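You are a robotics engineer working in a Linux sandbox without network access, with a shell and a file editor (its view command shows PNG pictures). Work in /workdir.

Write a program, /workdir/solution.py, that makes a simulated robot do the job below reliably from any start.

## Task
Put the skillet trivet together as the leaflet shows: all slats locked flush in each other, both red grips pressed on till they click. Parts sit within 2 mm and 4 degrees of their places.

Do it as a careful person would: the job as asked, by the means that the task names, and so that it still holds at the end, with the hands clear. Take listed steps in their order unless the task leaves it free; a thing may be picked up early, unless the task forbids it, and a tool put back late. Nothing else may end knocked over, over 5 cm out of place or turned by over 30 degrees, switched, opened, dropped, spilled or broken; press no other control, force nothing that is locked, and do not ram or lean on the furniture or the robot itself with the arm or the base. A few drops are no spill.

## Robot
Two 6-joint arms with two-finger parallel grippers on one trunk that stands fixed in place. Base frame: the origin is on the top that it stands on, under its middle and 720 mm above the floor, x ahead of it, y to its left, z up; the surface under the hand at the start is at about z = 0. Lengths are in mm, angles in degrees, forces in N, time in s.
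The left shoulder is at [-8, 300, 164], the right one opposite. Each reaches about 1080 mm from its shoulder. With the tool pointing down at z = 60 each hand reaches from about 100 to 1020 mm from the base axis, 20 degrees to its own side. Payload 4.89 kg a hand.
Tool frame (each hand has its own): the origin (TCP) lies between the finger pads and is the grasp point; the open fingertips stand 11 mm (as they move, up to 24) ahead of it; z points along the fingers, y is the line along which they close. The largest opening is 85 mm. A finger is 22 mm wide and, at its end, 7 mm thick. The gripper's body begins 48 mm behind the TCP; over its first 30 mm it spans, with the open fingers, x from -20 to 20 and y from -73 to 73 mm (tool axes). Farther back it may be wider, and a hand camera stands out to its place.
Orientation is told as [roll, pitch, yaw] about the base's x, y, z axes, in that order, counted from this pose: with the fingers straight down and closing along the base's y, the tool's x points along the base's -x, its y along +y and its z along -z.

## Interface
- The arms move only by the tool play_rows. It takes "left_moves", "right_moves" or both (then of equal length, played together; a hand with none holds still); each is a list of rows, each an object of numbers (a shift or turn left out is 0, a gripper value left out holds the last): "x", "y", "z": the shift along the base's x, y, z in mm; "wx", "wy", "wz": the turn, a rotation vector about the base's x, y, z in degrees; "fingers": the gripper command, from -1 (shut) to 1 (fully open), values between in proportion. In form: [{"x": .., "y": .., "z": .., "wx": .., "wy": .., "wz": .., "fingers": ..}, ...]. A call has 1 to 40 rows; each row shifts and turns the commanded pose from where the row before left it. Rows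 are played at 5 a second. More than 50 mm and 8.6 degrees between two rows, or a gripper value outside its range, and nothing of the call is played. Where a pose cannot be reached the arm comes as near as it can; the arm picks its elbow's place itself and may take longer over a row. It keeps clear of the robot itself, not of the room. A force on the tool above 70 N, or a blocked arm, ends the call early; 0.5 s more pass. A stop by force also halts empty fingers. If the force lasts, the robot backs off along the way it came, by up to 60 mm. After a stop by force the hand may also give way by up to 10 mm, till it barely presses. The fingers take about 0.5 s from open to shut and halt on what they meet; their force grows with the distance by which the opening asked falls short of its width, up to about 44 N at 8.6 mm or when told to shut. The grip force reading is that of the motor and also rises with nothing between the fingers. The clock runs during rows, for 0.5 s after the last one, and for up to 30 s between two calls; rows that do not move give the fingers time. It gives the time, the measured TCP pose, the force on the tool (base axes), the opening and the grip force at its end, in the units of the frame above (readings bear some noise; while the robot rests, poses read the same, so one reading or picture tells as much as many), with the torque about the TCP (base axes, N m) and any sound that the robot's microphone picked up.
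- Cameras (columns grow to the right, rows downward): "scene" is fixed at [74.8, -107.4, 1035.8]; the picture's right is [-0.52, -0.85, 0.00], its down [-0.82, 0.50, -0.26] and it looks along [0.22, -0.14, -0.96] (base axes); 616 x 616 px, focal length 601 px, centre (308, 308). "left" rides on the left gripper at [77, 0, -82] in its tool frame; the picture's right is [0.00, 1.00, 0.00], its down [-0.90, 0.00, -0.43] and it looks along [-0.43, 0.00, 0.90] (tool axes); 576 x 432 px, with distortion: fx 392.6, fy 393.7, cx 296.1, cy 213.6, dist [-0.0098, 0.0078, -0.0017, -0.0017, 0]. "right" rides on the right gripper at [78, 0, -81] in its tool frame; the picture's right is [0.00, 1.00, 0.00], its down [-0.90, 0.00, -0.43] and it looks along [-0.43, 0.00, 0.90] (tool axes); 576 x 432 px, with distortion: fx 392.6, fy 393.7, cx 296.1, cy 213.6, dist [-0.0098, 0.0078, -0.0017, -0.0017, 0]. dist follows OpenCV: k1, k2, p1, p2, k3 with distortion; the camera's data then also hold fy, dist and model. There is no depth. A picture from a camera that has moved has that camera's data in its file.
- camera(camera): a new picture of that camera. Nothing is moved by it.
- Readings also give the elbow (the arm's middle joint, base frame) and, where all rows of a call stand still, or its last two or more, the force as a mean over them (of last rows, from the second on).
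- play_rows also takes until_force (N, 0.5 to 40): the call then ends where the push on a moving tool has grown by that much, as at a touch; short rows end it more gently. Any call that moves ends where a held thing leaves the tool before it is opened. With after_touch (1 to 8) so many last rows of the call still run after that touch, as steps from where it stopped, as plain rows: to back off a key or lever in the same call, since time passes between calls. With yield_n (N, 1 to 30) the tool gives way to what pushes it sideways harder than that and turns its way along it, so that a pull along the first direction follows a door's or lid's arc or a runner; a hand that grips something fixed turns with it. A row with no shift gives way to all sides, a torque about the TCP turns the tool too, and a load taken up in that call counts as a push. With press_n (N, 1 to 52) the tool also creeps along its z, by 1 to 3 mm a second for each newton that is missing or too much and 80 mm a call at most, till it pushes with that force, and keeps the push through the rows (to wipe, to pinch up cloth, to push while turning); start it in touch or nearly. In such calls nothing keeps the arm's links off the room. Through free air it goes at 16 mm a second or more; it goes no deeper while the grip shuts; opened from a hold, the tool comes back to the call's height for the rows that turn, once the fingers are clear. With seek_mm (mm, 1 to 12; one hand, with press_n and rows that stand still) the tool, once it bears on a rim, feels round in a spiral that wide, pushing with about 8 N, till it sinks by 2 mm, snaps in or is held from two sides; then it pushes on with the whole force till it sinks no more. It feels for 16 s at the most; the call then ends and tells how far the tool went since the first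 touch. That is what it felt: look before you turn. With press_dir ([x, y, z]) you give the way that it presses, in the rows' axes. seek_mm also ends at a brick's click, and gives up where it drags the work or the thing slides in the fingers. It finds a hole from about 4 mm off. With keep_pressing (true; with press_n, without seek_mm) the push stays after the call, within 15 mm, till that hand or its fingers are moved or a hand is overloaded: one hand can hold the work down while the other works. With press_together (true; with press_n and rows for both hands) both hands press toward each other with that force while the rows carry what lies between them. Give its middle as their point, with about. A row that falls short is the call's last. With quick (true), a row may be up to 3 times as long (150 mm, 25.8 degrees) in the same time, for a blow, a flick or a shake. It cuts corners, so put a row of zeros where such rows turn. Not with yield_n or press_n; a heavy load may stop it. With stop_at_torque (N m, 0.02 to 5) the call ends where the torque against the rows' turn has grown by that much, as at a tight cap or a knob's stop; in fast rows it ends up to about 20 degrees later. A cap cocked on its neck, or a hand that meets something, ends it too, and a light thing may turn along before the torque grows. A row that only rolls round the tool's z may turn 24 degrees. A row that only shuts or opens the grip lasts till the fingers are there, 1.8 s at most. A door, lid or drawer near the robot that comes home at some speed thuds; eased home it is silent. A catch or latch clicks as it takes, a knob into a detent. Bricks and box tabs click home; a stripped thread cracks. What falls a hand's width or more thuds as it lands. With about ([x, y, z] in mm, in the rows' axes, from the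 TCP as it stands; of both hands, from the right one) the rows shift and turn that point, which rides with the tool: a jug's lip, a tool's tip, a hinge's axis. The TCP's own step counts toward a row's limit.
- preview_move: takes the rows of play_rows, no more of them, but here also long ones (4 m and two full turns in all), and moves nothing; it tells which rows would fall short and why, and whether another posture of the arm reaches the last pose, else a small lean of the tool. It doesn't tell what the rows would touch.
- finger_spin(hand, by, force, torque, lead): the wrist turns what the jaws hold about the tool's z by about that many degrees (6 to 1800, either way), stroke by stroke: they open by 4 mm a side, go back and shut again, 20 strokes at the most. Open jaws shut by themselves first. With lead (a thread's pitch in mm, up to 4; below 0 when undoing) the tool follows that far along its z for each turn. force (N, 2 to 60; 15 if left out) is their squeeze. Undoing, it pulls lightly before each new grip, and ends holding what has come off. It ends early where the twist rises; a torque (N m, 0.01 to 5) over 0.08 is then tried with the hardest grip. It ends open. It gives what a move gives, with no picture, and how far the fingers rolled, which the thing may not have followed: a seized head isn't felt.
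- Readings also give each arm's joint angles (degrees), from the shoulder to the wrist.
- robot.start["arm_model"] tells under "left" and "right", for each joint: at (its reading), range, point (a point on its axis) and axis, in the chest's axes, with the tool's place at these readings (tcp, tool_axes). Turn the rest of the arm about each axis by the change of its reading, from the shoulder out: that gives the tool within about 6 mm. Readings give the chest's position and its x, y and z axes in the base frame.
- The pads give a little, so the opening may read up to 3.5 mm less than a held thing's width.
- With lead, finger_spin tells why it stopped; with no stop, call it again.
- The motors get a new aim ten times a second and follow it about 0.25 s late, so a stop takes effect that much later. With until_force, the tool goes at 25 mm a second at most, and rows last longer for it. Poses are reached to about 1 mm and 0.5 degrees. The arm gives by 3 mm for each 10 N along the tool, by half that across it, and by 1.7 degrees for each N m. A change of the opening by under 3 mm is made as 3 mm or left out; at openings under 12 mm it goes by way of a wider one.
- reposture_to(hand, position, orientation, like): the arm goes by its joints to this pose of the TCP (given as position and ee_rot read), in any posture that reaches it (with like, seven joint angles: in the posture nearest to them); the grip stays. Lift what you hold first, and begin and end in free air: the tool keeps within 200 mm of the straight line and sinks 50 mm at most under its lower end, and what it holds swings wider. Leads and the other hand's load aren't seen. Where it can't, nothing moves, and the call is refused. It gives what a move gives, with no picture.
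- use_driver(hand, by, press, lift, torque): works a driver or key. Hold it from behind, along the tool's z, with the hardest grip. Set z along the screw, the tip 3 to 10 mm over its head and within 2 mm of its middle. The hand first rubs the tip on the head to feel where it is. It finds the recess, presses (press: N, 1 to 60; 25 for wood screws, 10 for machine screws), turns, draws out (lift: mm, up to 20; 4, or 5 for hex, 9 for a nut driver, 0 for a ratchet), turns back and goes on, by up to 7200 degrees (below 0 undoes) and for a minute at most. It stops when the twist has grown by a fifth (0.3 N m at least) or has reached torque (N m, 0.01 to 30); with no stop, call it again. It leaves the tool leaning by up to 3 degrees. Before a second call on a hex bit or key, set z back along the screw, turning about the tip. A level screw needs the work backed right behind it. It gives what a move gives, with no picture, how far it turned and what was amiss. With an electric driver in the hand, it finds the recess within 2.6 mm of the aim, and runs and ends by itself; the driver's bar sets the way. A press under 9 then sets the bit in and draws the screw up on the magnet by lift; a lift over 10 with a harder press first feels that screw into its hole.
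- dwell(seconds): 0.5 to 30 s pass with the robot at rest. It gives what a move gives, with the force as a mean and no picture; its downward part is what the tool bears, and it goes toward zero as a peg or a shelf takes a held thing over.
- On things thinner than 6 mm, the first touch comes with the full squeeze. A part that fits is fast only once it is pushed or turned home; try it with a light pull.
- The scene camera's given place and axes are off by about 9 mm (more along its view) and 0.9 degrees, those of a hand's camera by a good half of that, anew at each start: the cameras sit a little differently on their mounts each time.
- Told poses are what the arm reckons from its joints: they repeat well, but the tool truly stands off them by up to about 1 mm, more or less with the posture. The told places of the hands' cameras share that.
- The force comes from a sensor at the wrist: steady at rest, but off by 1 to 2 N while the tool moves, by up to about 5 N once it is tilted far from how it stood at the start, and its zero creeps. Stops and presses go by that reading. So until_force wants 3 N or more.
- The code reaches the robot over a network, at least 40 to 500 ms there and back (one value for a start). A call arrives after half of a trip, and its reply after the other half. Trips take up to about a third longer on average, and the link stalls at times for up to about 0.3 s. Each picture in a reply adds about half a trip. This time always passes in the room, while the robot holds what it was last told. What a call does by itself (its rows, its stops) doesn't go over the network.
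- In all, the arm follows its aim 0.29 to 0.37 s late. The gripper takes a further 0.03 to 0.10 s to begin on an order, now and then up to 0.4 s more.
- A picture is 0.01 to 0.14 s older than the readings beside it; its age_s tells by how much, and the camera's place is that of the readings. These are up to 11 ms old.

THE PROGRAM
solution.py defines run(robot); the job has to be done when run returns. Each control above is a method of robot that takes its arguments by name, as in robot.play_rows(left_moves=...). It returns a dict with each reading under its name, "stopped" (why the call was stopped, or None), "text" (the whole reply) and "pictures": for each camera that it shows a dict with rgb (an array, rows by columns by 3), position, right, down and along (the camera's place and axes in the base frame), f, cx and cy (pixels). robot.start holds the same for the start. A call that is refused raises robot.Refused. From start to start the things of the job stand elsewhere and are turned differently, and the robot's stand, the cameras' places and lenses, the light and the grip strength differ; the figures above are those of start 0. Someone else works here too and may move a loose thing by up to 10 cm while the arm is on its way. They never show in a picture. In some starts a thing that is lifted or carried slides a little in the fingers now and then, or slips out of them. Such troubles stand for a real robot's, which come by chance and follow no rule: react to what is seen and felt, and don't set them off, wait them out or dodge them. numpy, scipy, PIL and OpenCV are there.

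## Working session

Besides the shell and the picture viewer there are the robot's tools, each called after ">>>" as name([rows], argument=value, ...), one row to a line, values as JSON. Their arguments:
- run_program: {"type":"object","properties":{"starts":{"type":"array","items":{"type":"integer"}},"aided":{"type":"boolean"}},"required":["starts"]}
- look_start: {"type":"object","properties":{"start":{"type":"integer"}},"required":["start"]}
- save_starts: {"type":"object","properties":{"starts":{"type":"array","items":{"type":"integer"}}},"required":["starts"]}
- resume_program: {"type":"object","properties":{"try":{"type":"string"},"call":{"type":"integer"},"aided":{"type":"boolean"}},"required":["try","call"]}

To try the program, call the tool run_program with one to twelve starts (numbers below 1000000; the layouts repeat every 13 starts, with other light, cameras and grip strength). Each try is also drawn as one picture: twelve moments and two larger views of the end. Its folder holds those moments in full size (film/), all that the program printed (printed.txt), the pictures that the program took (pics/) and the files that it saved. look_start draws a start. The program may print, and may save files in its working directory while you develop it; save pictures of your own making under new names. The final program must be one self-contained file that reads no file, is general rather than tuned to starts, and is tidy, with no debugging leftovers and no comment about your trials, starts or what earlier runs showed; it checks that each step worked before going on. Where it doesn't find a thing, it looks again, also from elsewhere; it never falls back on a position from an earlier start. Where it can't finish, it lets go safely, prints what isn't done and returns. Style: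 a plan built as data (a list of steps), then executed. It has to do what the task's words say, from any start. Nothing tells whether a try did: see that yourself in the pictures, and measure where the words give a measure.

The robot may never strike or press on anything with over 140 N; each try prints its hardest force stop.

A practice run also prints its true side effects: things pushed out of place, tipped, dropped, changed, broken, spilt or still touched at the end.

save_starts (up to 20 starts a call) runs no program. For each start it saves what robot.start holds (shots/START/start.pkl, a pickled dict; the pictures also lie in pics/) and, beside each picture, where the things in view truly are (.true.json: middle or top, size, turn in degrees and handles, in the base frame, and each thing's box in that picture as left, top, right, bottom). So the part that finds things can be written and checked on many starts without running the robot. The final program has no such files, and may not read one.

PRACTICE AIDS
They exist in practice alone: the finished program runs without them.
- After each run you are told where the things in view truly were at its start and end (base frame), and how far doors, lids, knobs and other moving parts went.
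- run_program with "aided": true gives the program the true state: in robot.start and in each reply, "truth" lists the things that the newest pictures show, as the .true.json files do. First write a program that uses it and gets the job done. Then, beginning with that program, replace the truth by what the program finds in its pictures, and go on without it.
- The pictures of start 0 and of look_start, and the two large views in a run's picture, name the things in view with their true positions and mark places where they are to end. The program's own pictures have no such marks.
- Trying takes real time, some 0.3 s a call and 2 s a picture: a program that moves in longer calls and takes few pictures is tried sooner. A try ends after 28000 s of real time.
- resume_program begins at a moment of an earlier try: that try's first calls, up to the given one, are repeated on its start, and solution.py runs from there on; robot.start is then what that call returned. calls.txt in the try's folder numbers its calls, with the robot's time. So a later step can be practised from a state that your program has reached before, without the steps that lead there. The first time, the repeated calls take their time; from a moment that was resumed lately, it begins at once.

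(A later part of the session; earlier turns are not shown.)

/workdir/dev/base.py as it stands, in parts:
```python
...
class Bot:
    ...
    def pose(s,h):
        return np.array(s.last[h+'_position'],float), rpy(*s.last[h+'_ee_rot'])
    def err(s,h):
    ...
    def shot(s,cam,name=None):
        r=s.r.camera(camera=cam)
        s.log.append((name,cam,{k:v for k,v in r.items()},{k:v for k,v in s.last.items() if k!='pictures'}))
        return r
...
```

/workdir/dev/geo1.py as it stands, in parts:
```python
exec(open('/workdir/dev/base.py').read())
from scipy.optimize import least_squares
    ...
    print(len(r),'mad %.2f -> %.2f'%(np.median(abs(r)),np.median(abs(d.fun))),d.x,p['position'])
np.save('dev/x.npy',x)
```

View /tmp/a.png

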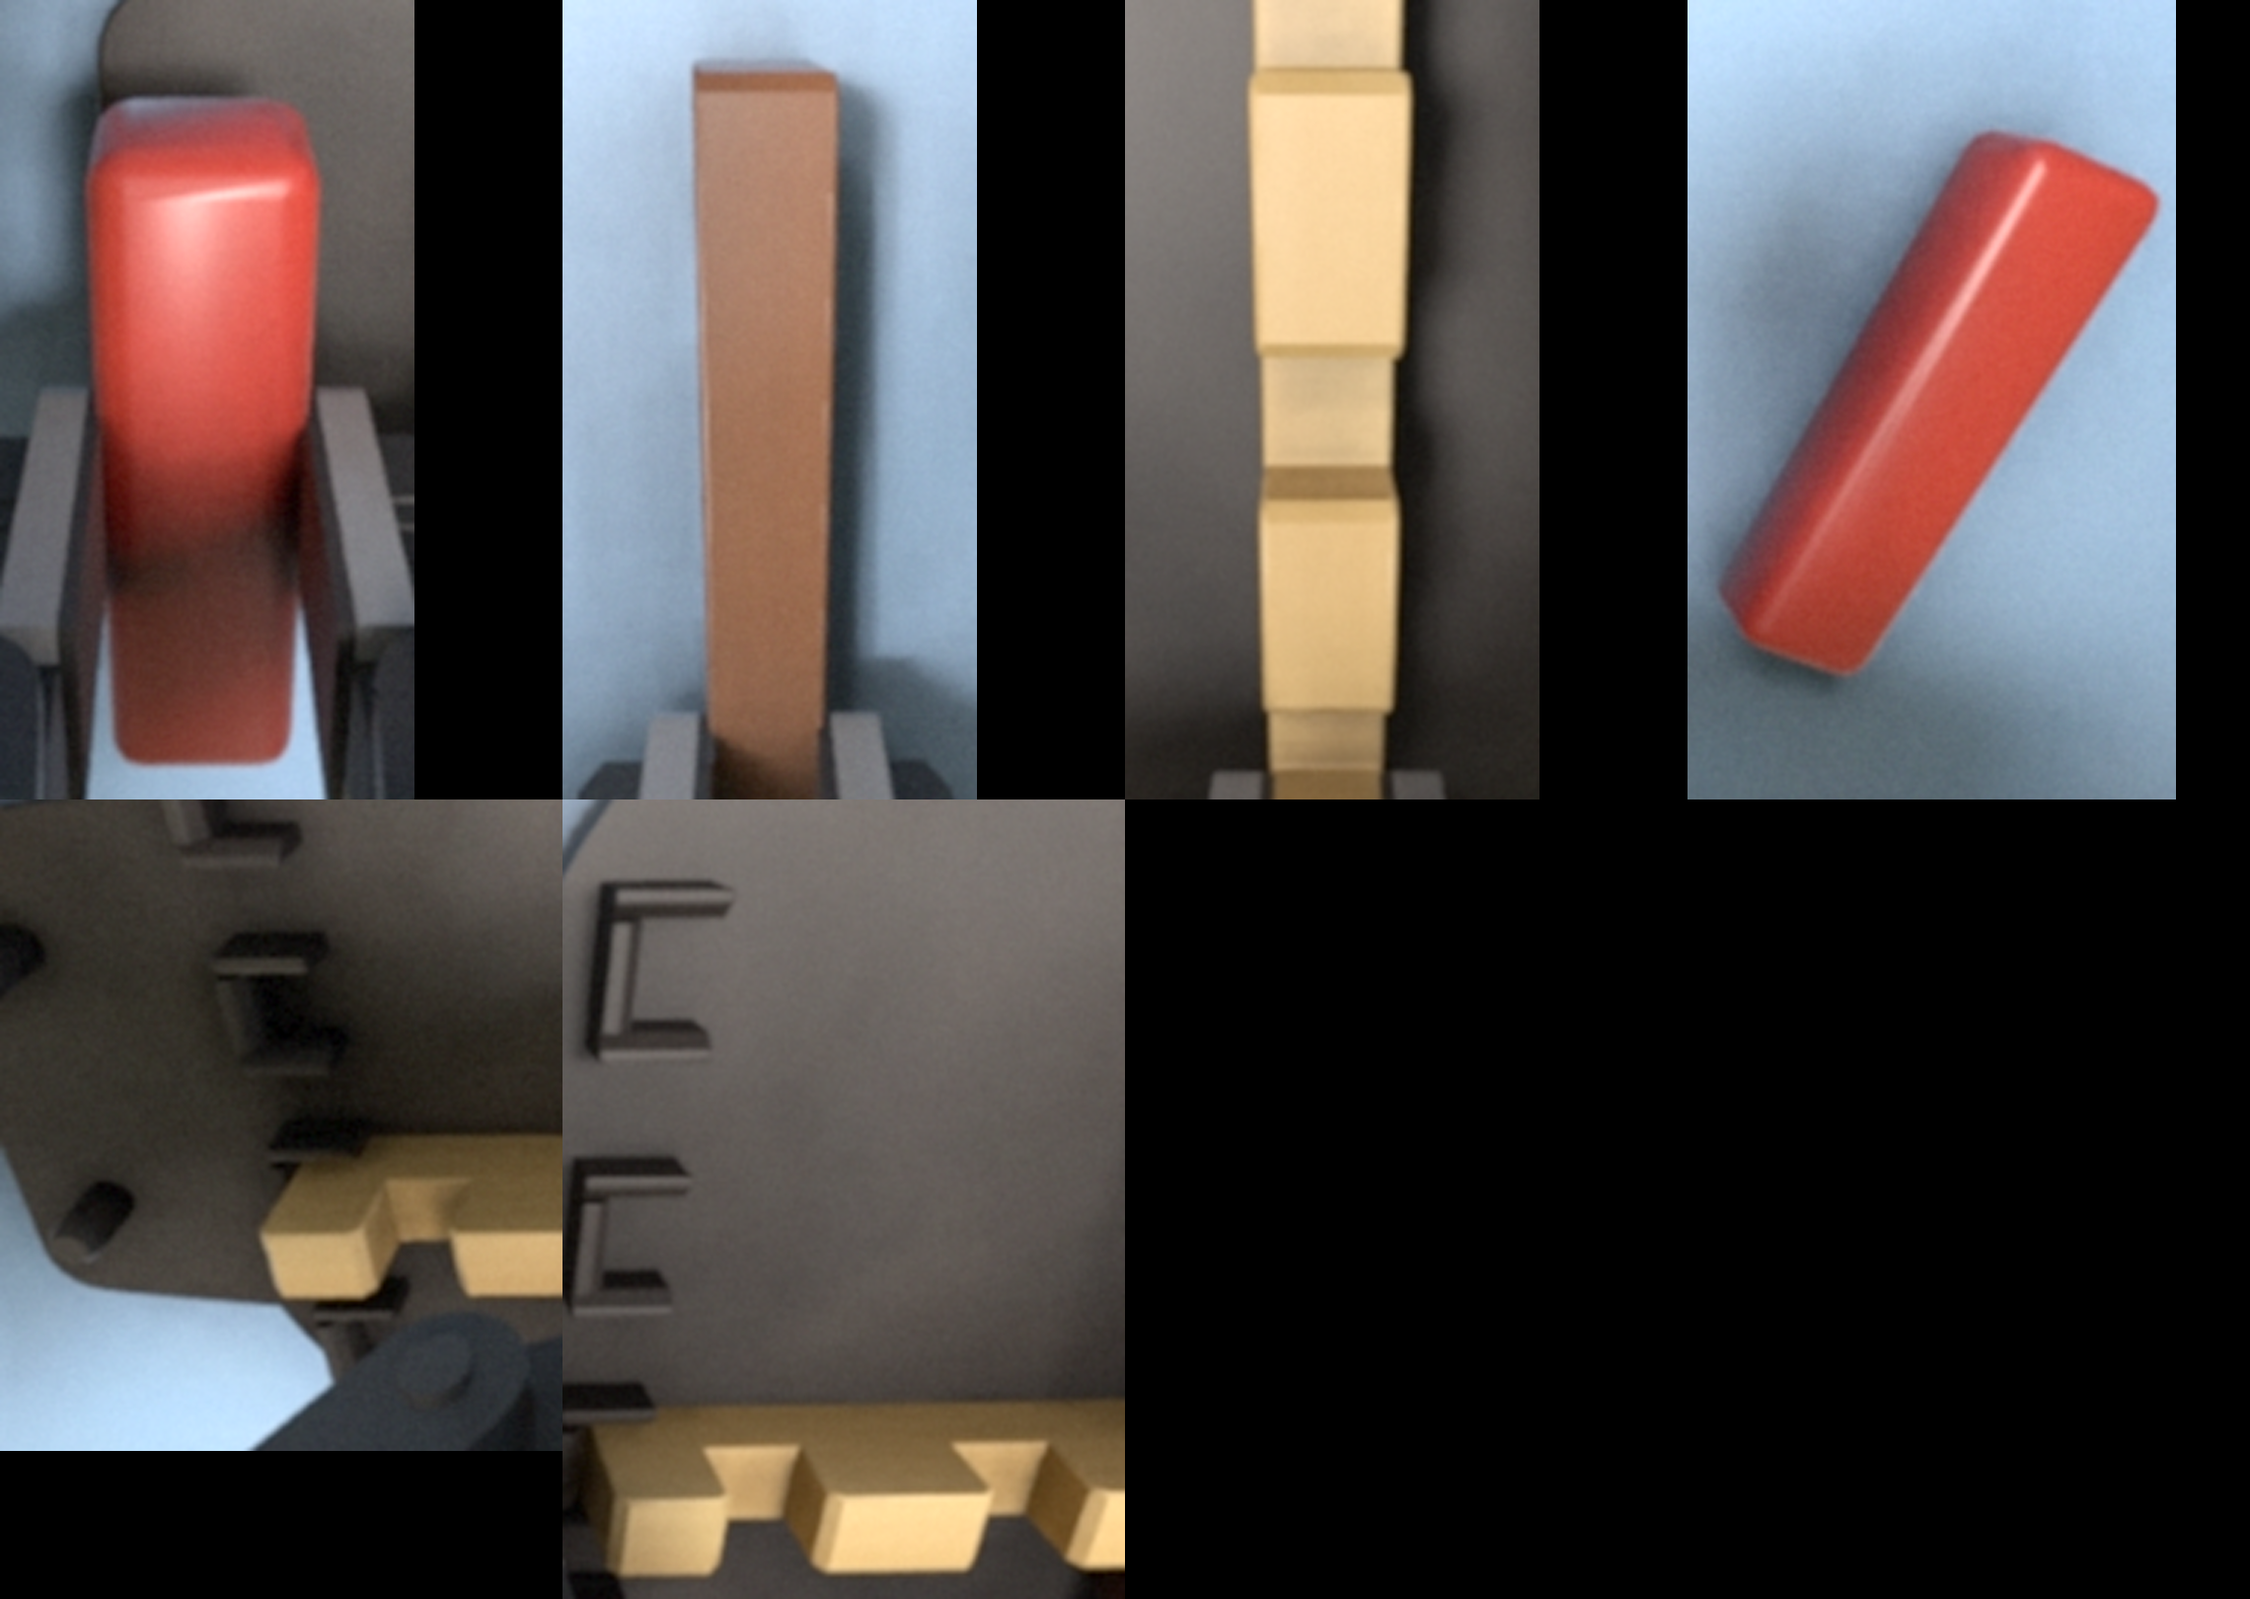

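```bash
cd /workdir; cat > /tmp/rect.py <<'E'
exec(open('/workdir/dev/base.py').read())
x=np.load('dev/x.npy'); print(x)
def cam(p,d):
    R=np.stack([p['right'],p['down'],p['along']],1); u,_,v=np.linalg.svd(R); R=u@v
    return p['position']+R@d[:3], R@Rot.from_rotvec(d[3:6],degrees=True).as_matrix()
def proj(p,d,P):
    o,R=cam(p,d); c=(P-o)@R; x,y=c[:,0]/c[:,2],c[:,1]/c[:,2]; k1,k2,p1,p2,_=p['dist']; r2=x*x+y*y; g=1+k1*r2+k2*r2*r2
    return np.stack([p['f']*(x*g+2*p1*x*y+p2*(r2+2*x*x))+p['cx']+d[7],p['fy']*(y*g+p1*(r2+2*y*y)+2*p2*x*y)+p['cy']+d[8]],1)
out=[]
for run in('003','006'):
  log=pickle.load(open(f'runs/{run}_start4/log.pkl','rb'))
  T=[t for t in __import__('json').load(open('shots/4/pics/000_scene.true.json'))['things'] if 'slat' in t['name']]
  for i,e in enumerate(log):
    if e[1]!='right': continue
    p=e[2]['pictures']['right']
    for t in e[2].get('truth',[]) or T:
        if 'slat' not in t['name'] or t['centre'][2]>20: continue
        a=np.radians(t['yaw']);u=np.array([np.cos(a),np.sin(a),0]);v=np.array([-u[1],u[0],0]);c=np.array(t['centre']);L=t['size'][0]/2
        uv=proj(p,x,np.array([c+u*L,c-u*L]))
        if not((uv>10)&(uv<[566,330])).all(): continue
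        lat=(p['position']-c)@v; al=(p['position']-c)@u
        out.append((run,i,t['name'],round(lat),round(al),round(p['position'][2]),p,c,u,v))
for k,o in enumerate(out): print(k,o[:6])
pickle.dump(out,open('/tmp/out.pkl','wb'))
ims=[]
for k,pl in [a.split(':') for a in sys.argv[1:]]:
    _,_,n,lat,al,z,p,c,u,v=out[int(k)]
    s,w=np.meshgrid(np.arange(-115,115,1/7),np.arange(16,-16,-1/7))
    P=c+s[...,None]*u+(w[...,None]*v+[0,0,11] if pl=='t' else w[...,None]*[0,0,1]+np.sign(lat)*6*v)
    m=proj(p,x,P.reshape(-1,3)).reshape(*s.shape,2).astype('f4'); im=cv2.remap(p['rgb'],m,None,cv2.INTER_CUBIC)[...,::-1]
    im=((im/im.max())**.6*255).astype('u1').copy()
    for g in range(-110,111,10): cv2.line(im,(int((g+115)*7),0),(int((g+115)*7),14),(0,0,255)); cv2.putText(im,str(g),(int((g+115)*7)-10,27),0,.4,(0,0,255))
    ims.append(im)
if ims: cv2.imwrite('/tmp/a.png',np.vstack(ims))
E
python3 /tmp/rect.py
```

```text
[ -1.41  -2.32  -3.67   0.1    0.37   0.28  -0.    -0.     0.   266.99 -60.37 -89.94 131.11   7.61  47.79 158.68  -0.89  -6.29  -0.16]
0 ('003', 0, 'long pale slat', 2, -58, 381)
1 ('003', 0, 'long dark slat', -43, -70, 381)
2 ('006', 21, 'long pale slat', -125, 16, 232)
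3 ('006', 24, 'long pale slat', -125, 17, 165)
4 ('006', 25, 'long pale slat', -125, 17, 165)
```

```bash
cd /workdir; python3 /tmp/rect.py 0:t 1:t 2:t 2:s 3:t 3:s 1:s >/dev/null
```

```text
(no output)
```

View /tmp/a.png

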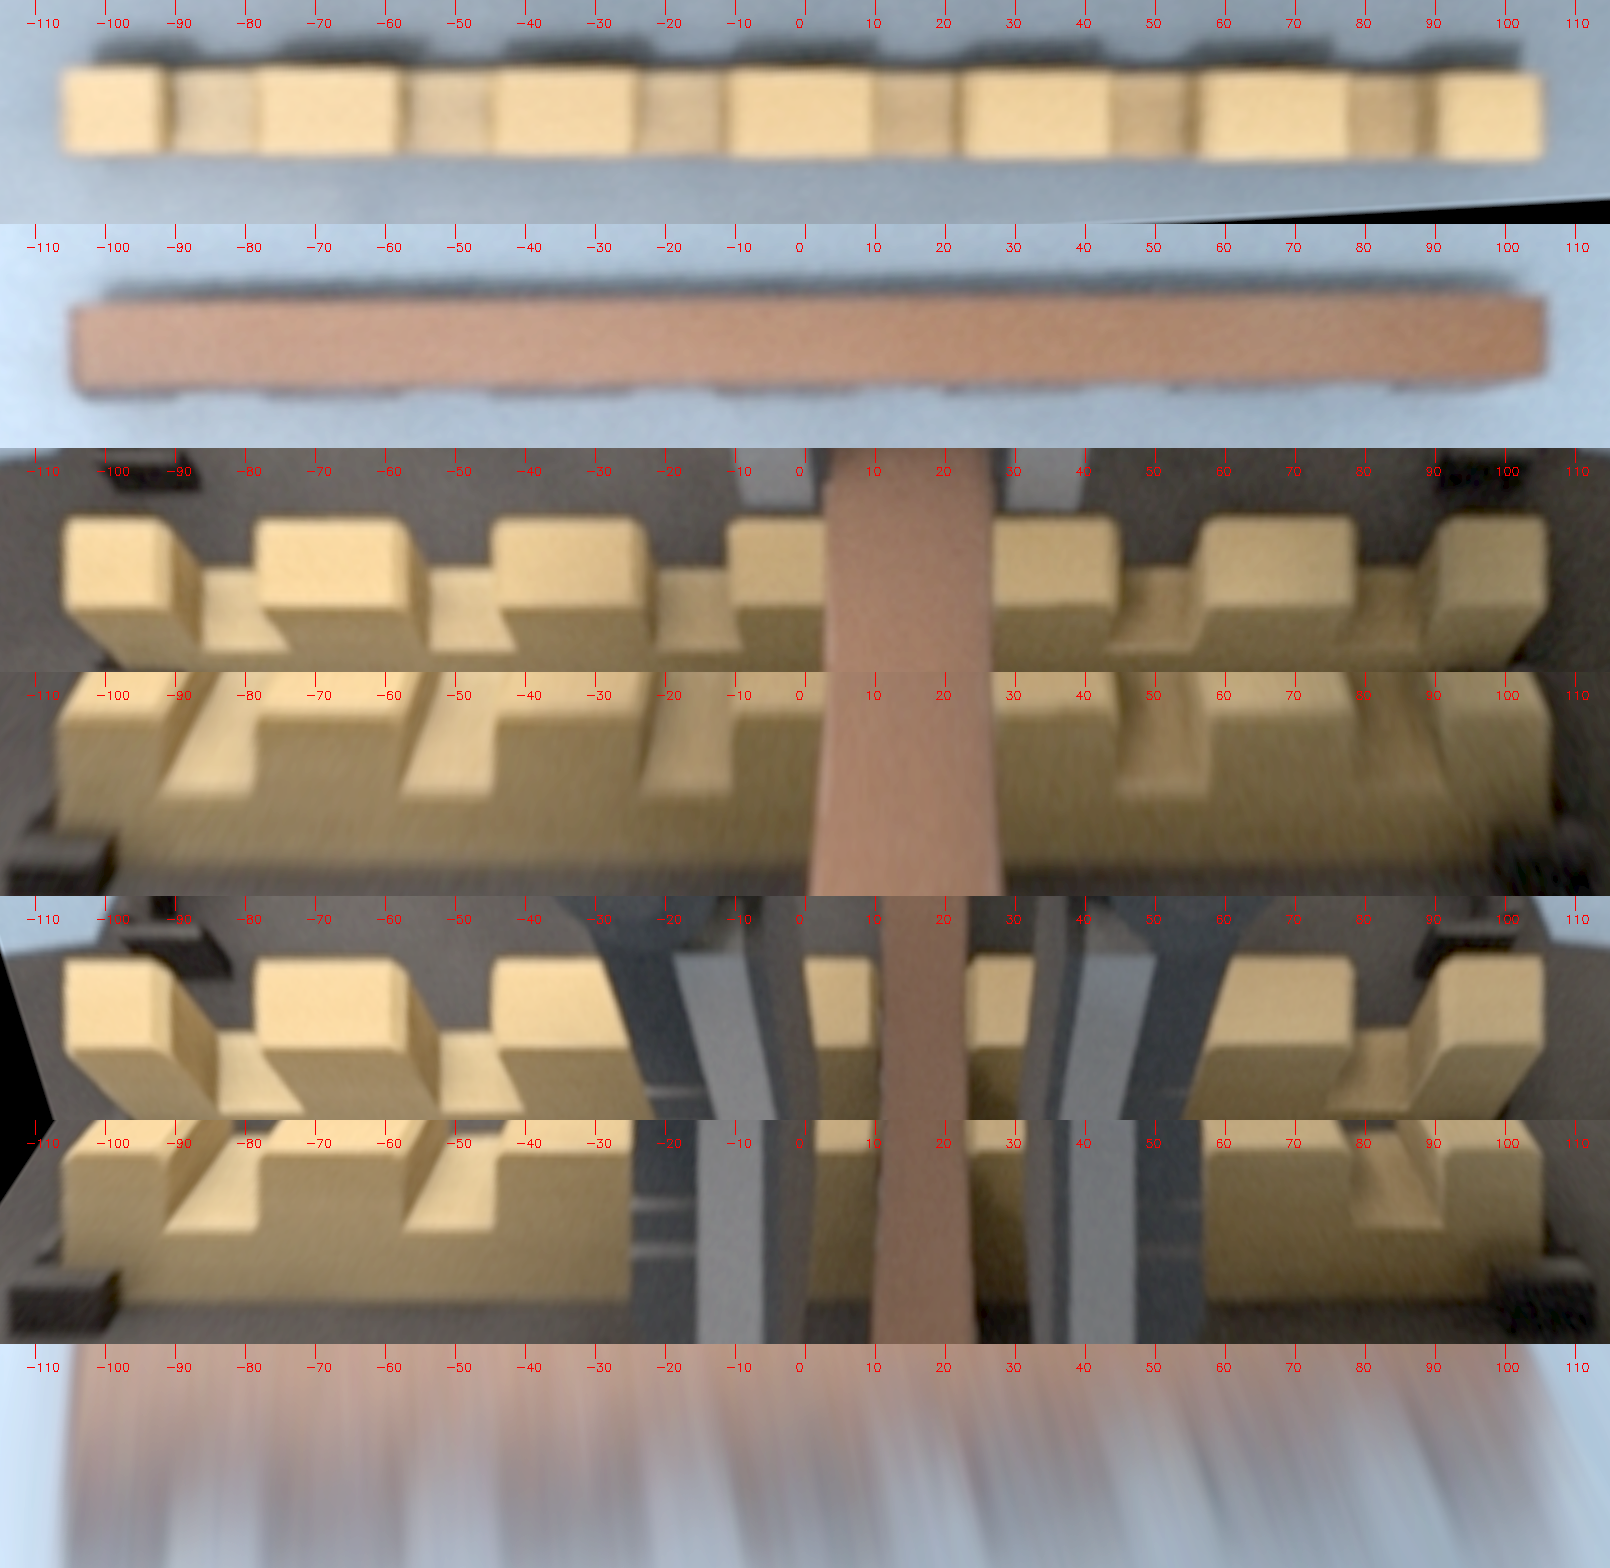

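```bash
cd /workdir; cat > /tmp/rect2.py <<'E'
exec(open('/tmp/rect.py').read().split('out=[]')[0])
log=pickle.load(open('runs/004_start4/log.pkl','rb'))
pics=[r['pictures'][c] for n,c,r,_ in log if n=='cal']
a=np.radians(x[11]);u=np.array([np.cos(a),np.sin(a),0]);v=np.array([-u[1],u[0],0]);c=np.array([x[9],x[10],0])
acc=[]
K=5
s,w=np.meshgrid(np.arange(-170,170,1/K),np.arange(140,-140,-1/K))
for p in pics:
    P=c+s[...,None]*u+w[...,None]*v+[0,0,float(sys.argv[1])]
    m=proj(p,x,P.reshape(-1,3)).reshape(*s.shape,2).astype('f4'); im=cv2.remap(p['rgb'].mean(2).astype('f4'),m,None,cv2.INTER_CUBIC)
    ok=(m[...,0]>2)&(m[...,0]<573)&(m[...,1]>2)&((m[...,1]<270)|((m[...,1]<428)&(abs(m[...,0]-296)<110)))
    im=np.log(im.clip(1)+5); im=im-cv2.GaussianBlur(im*ok,(0,0),40)/(cv2.GaussianBlur(ok.astype('f4'),(0,0),40)+1e-6)
    d=np.linalg.norm(P-p['position'],axis=2); wt=ok*(100/d)**4*((p['position'][2]/d)**10)
    acc.append((im*wt,wt))
im=sum(a for a,b in acc)/(sum(b for a,b in acc)+1e-12)
im=cv2.cvtColor(((im*1.0+.6).clip(0,1)*255).astype('u1'),cv2.COLOR_GRAY2BGR)
for g in (-85,-51,-17,17,51,85): cv2.line(im,(0,int((140-g)*K)),(1700,int((140-g)*K)),(0,0,255))
for g in (-143,-106,-74,0,74,106,143,158,-158): cv2.line(im,(int((170+g)*K),0),(int((170+g)*K),1400),(0,160,0))
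cv2.circle(im,(170*K,140*K),130*K,(255,0,0))
cv2.imwrite('/tmp/a.png',im)
E
python3 /tmp/rect2.py 14 > /dev/null
```

```text
(no output)
```

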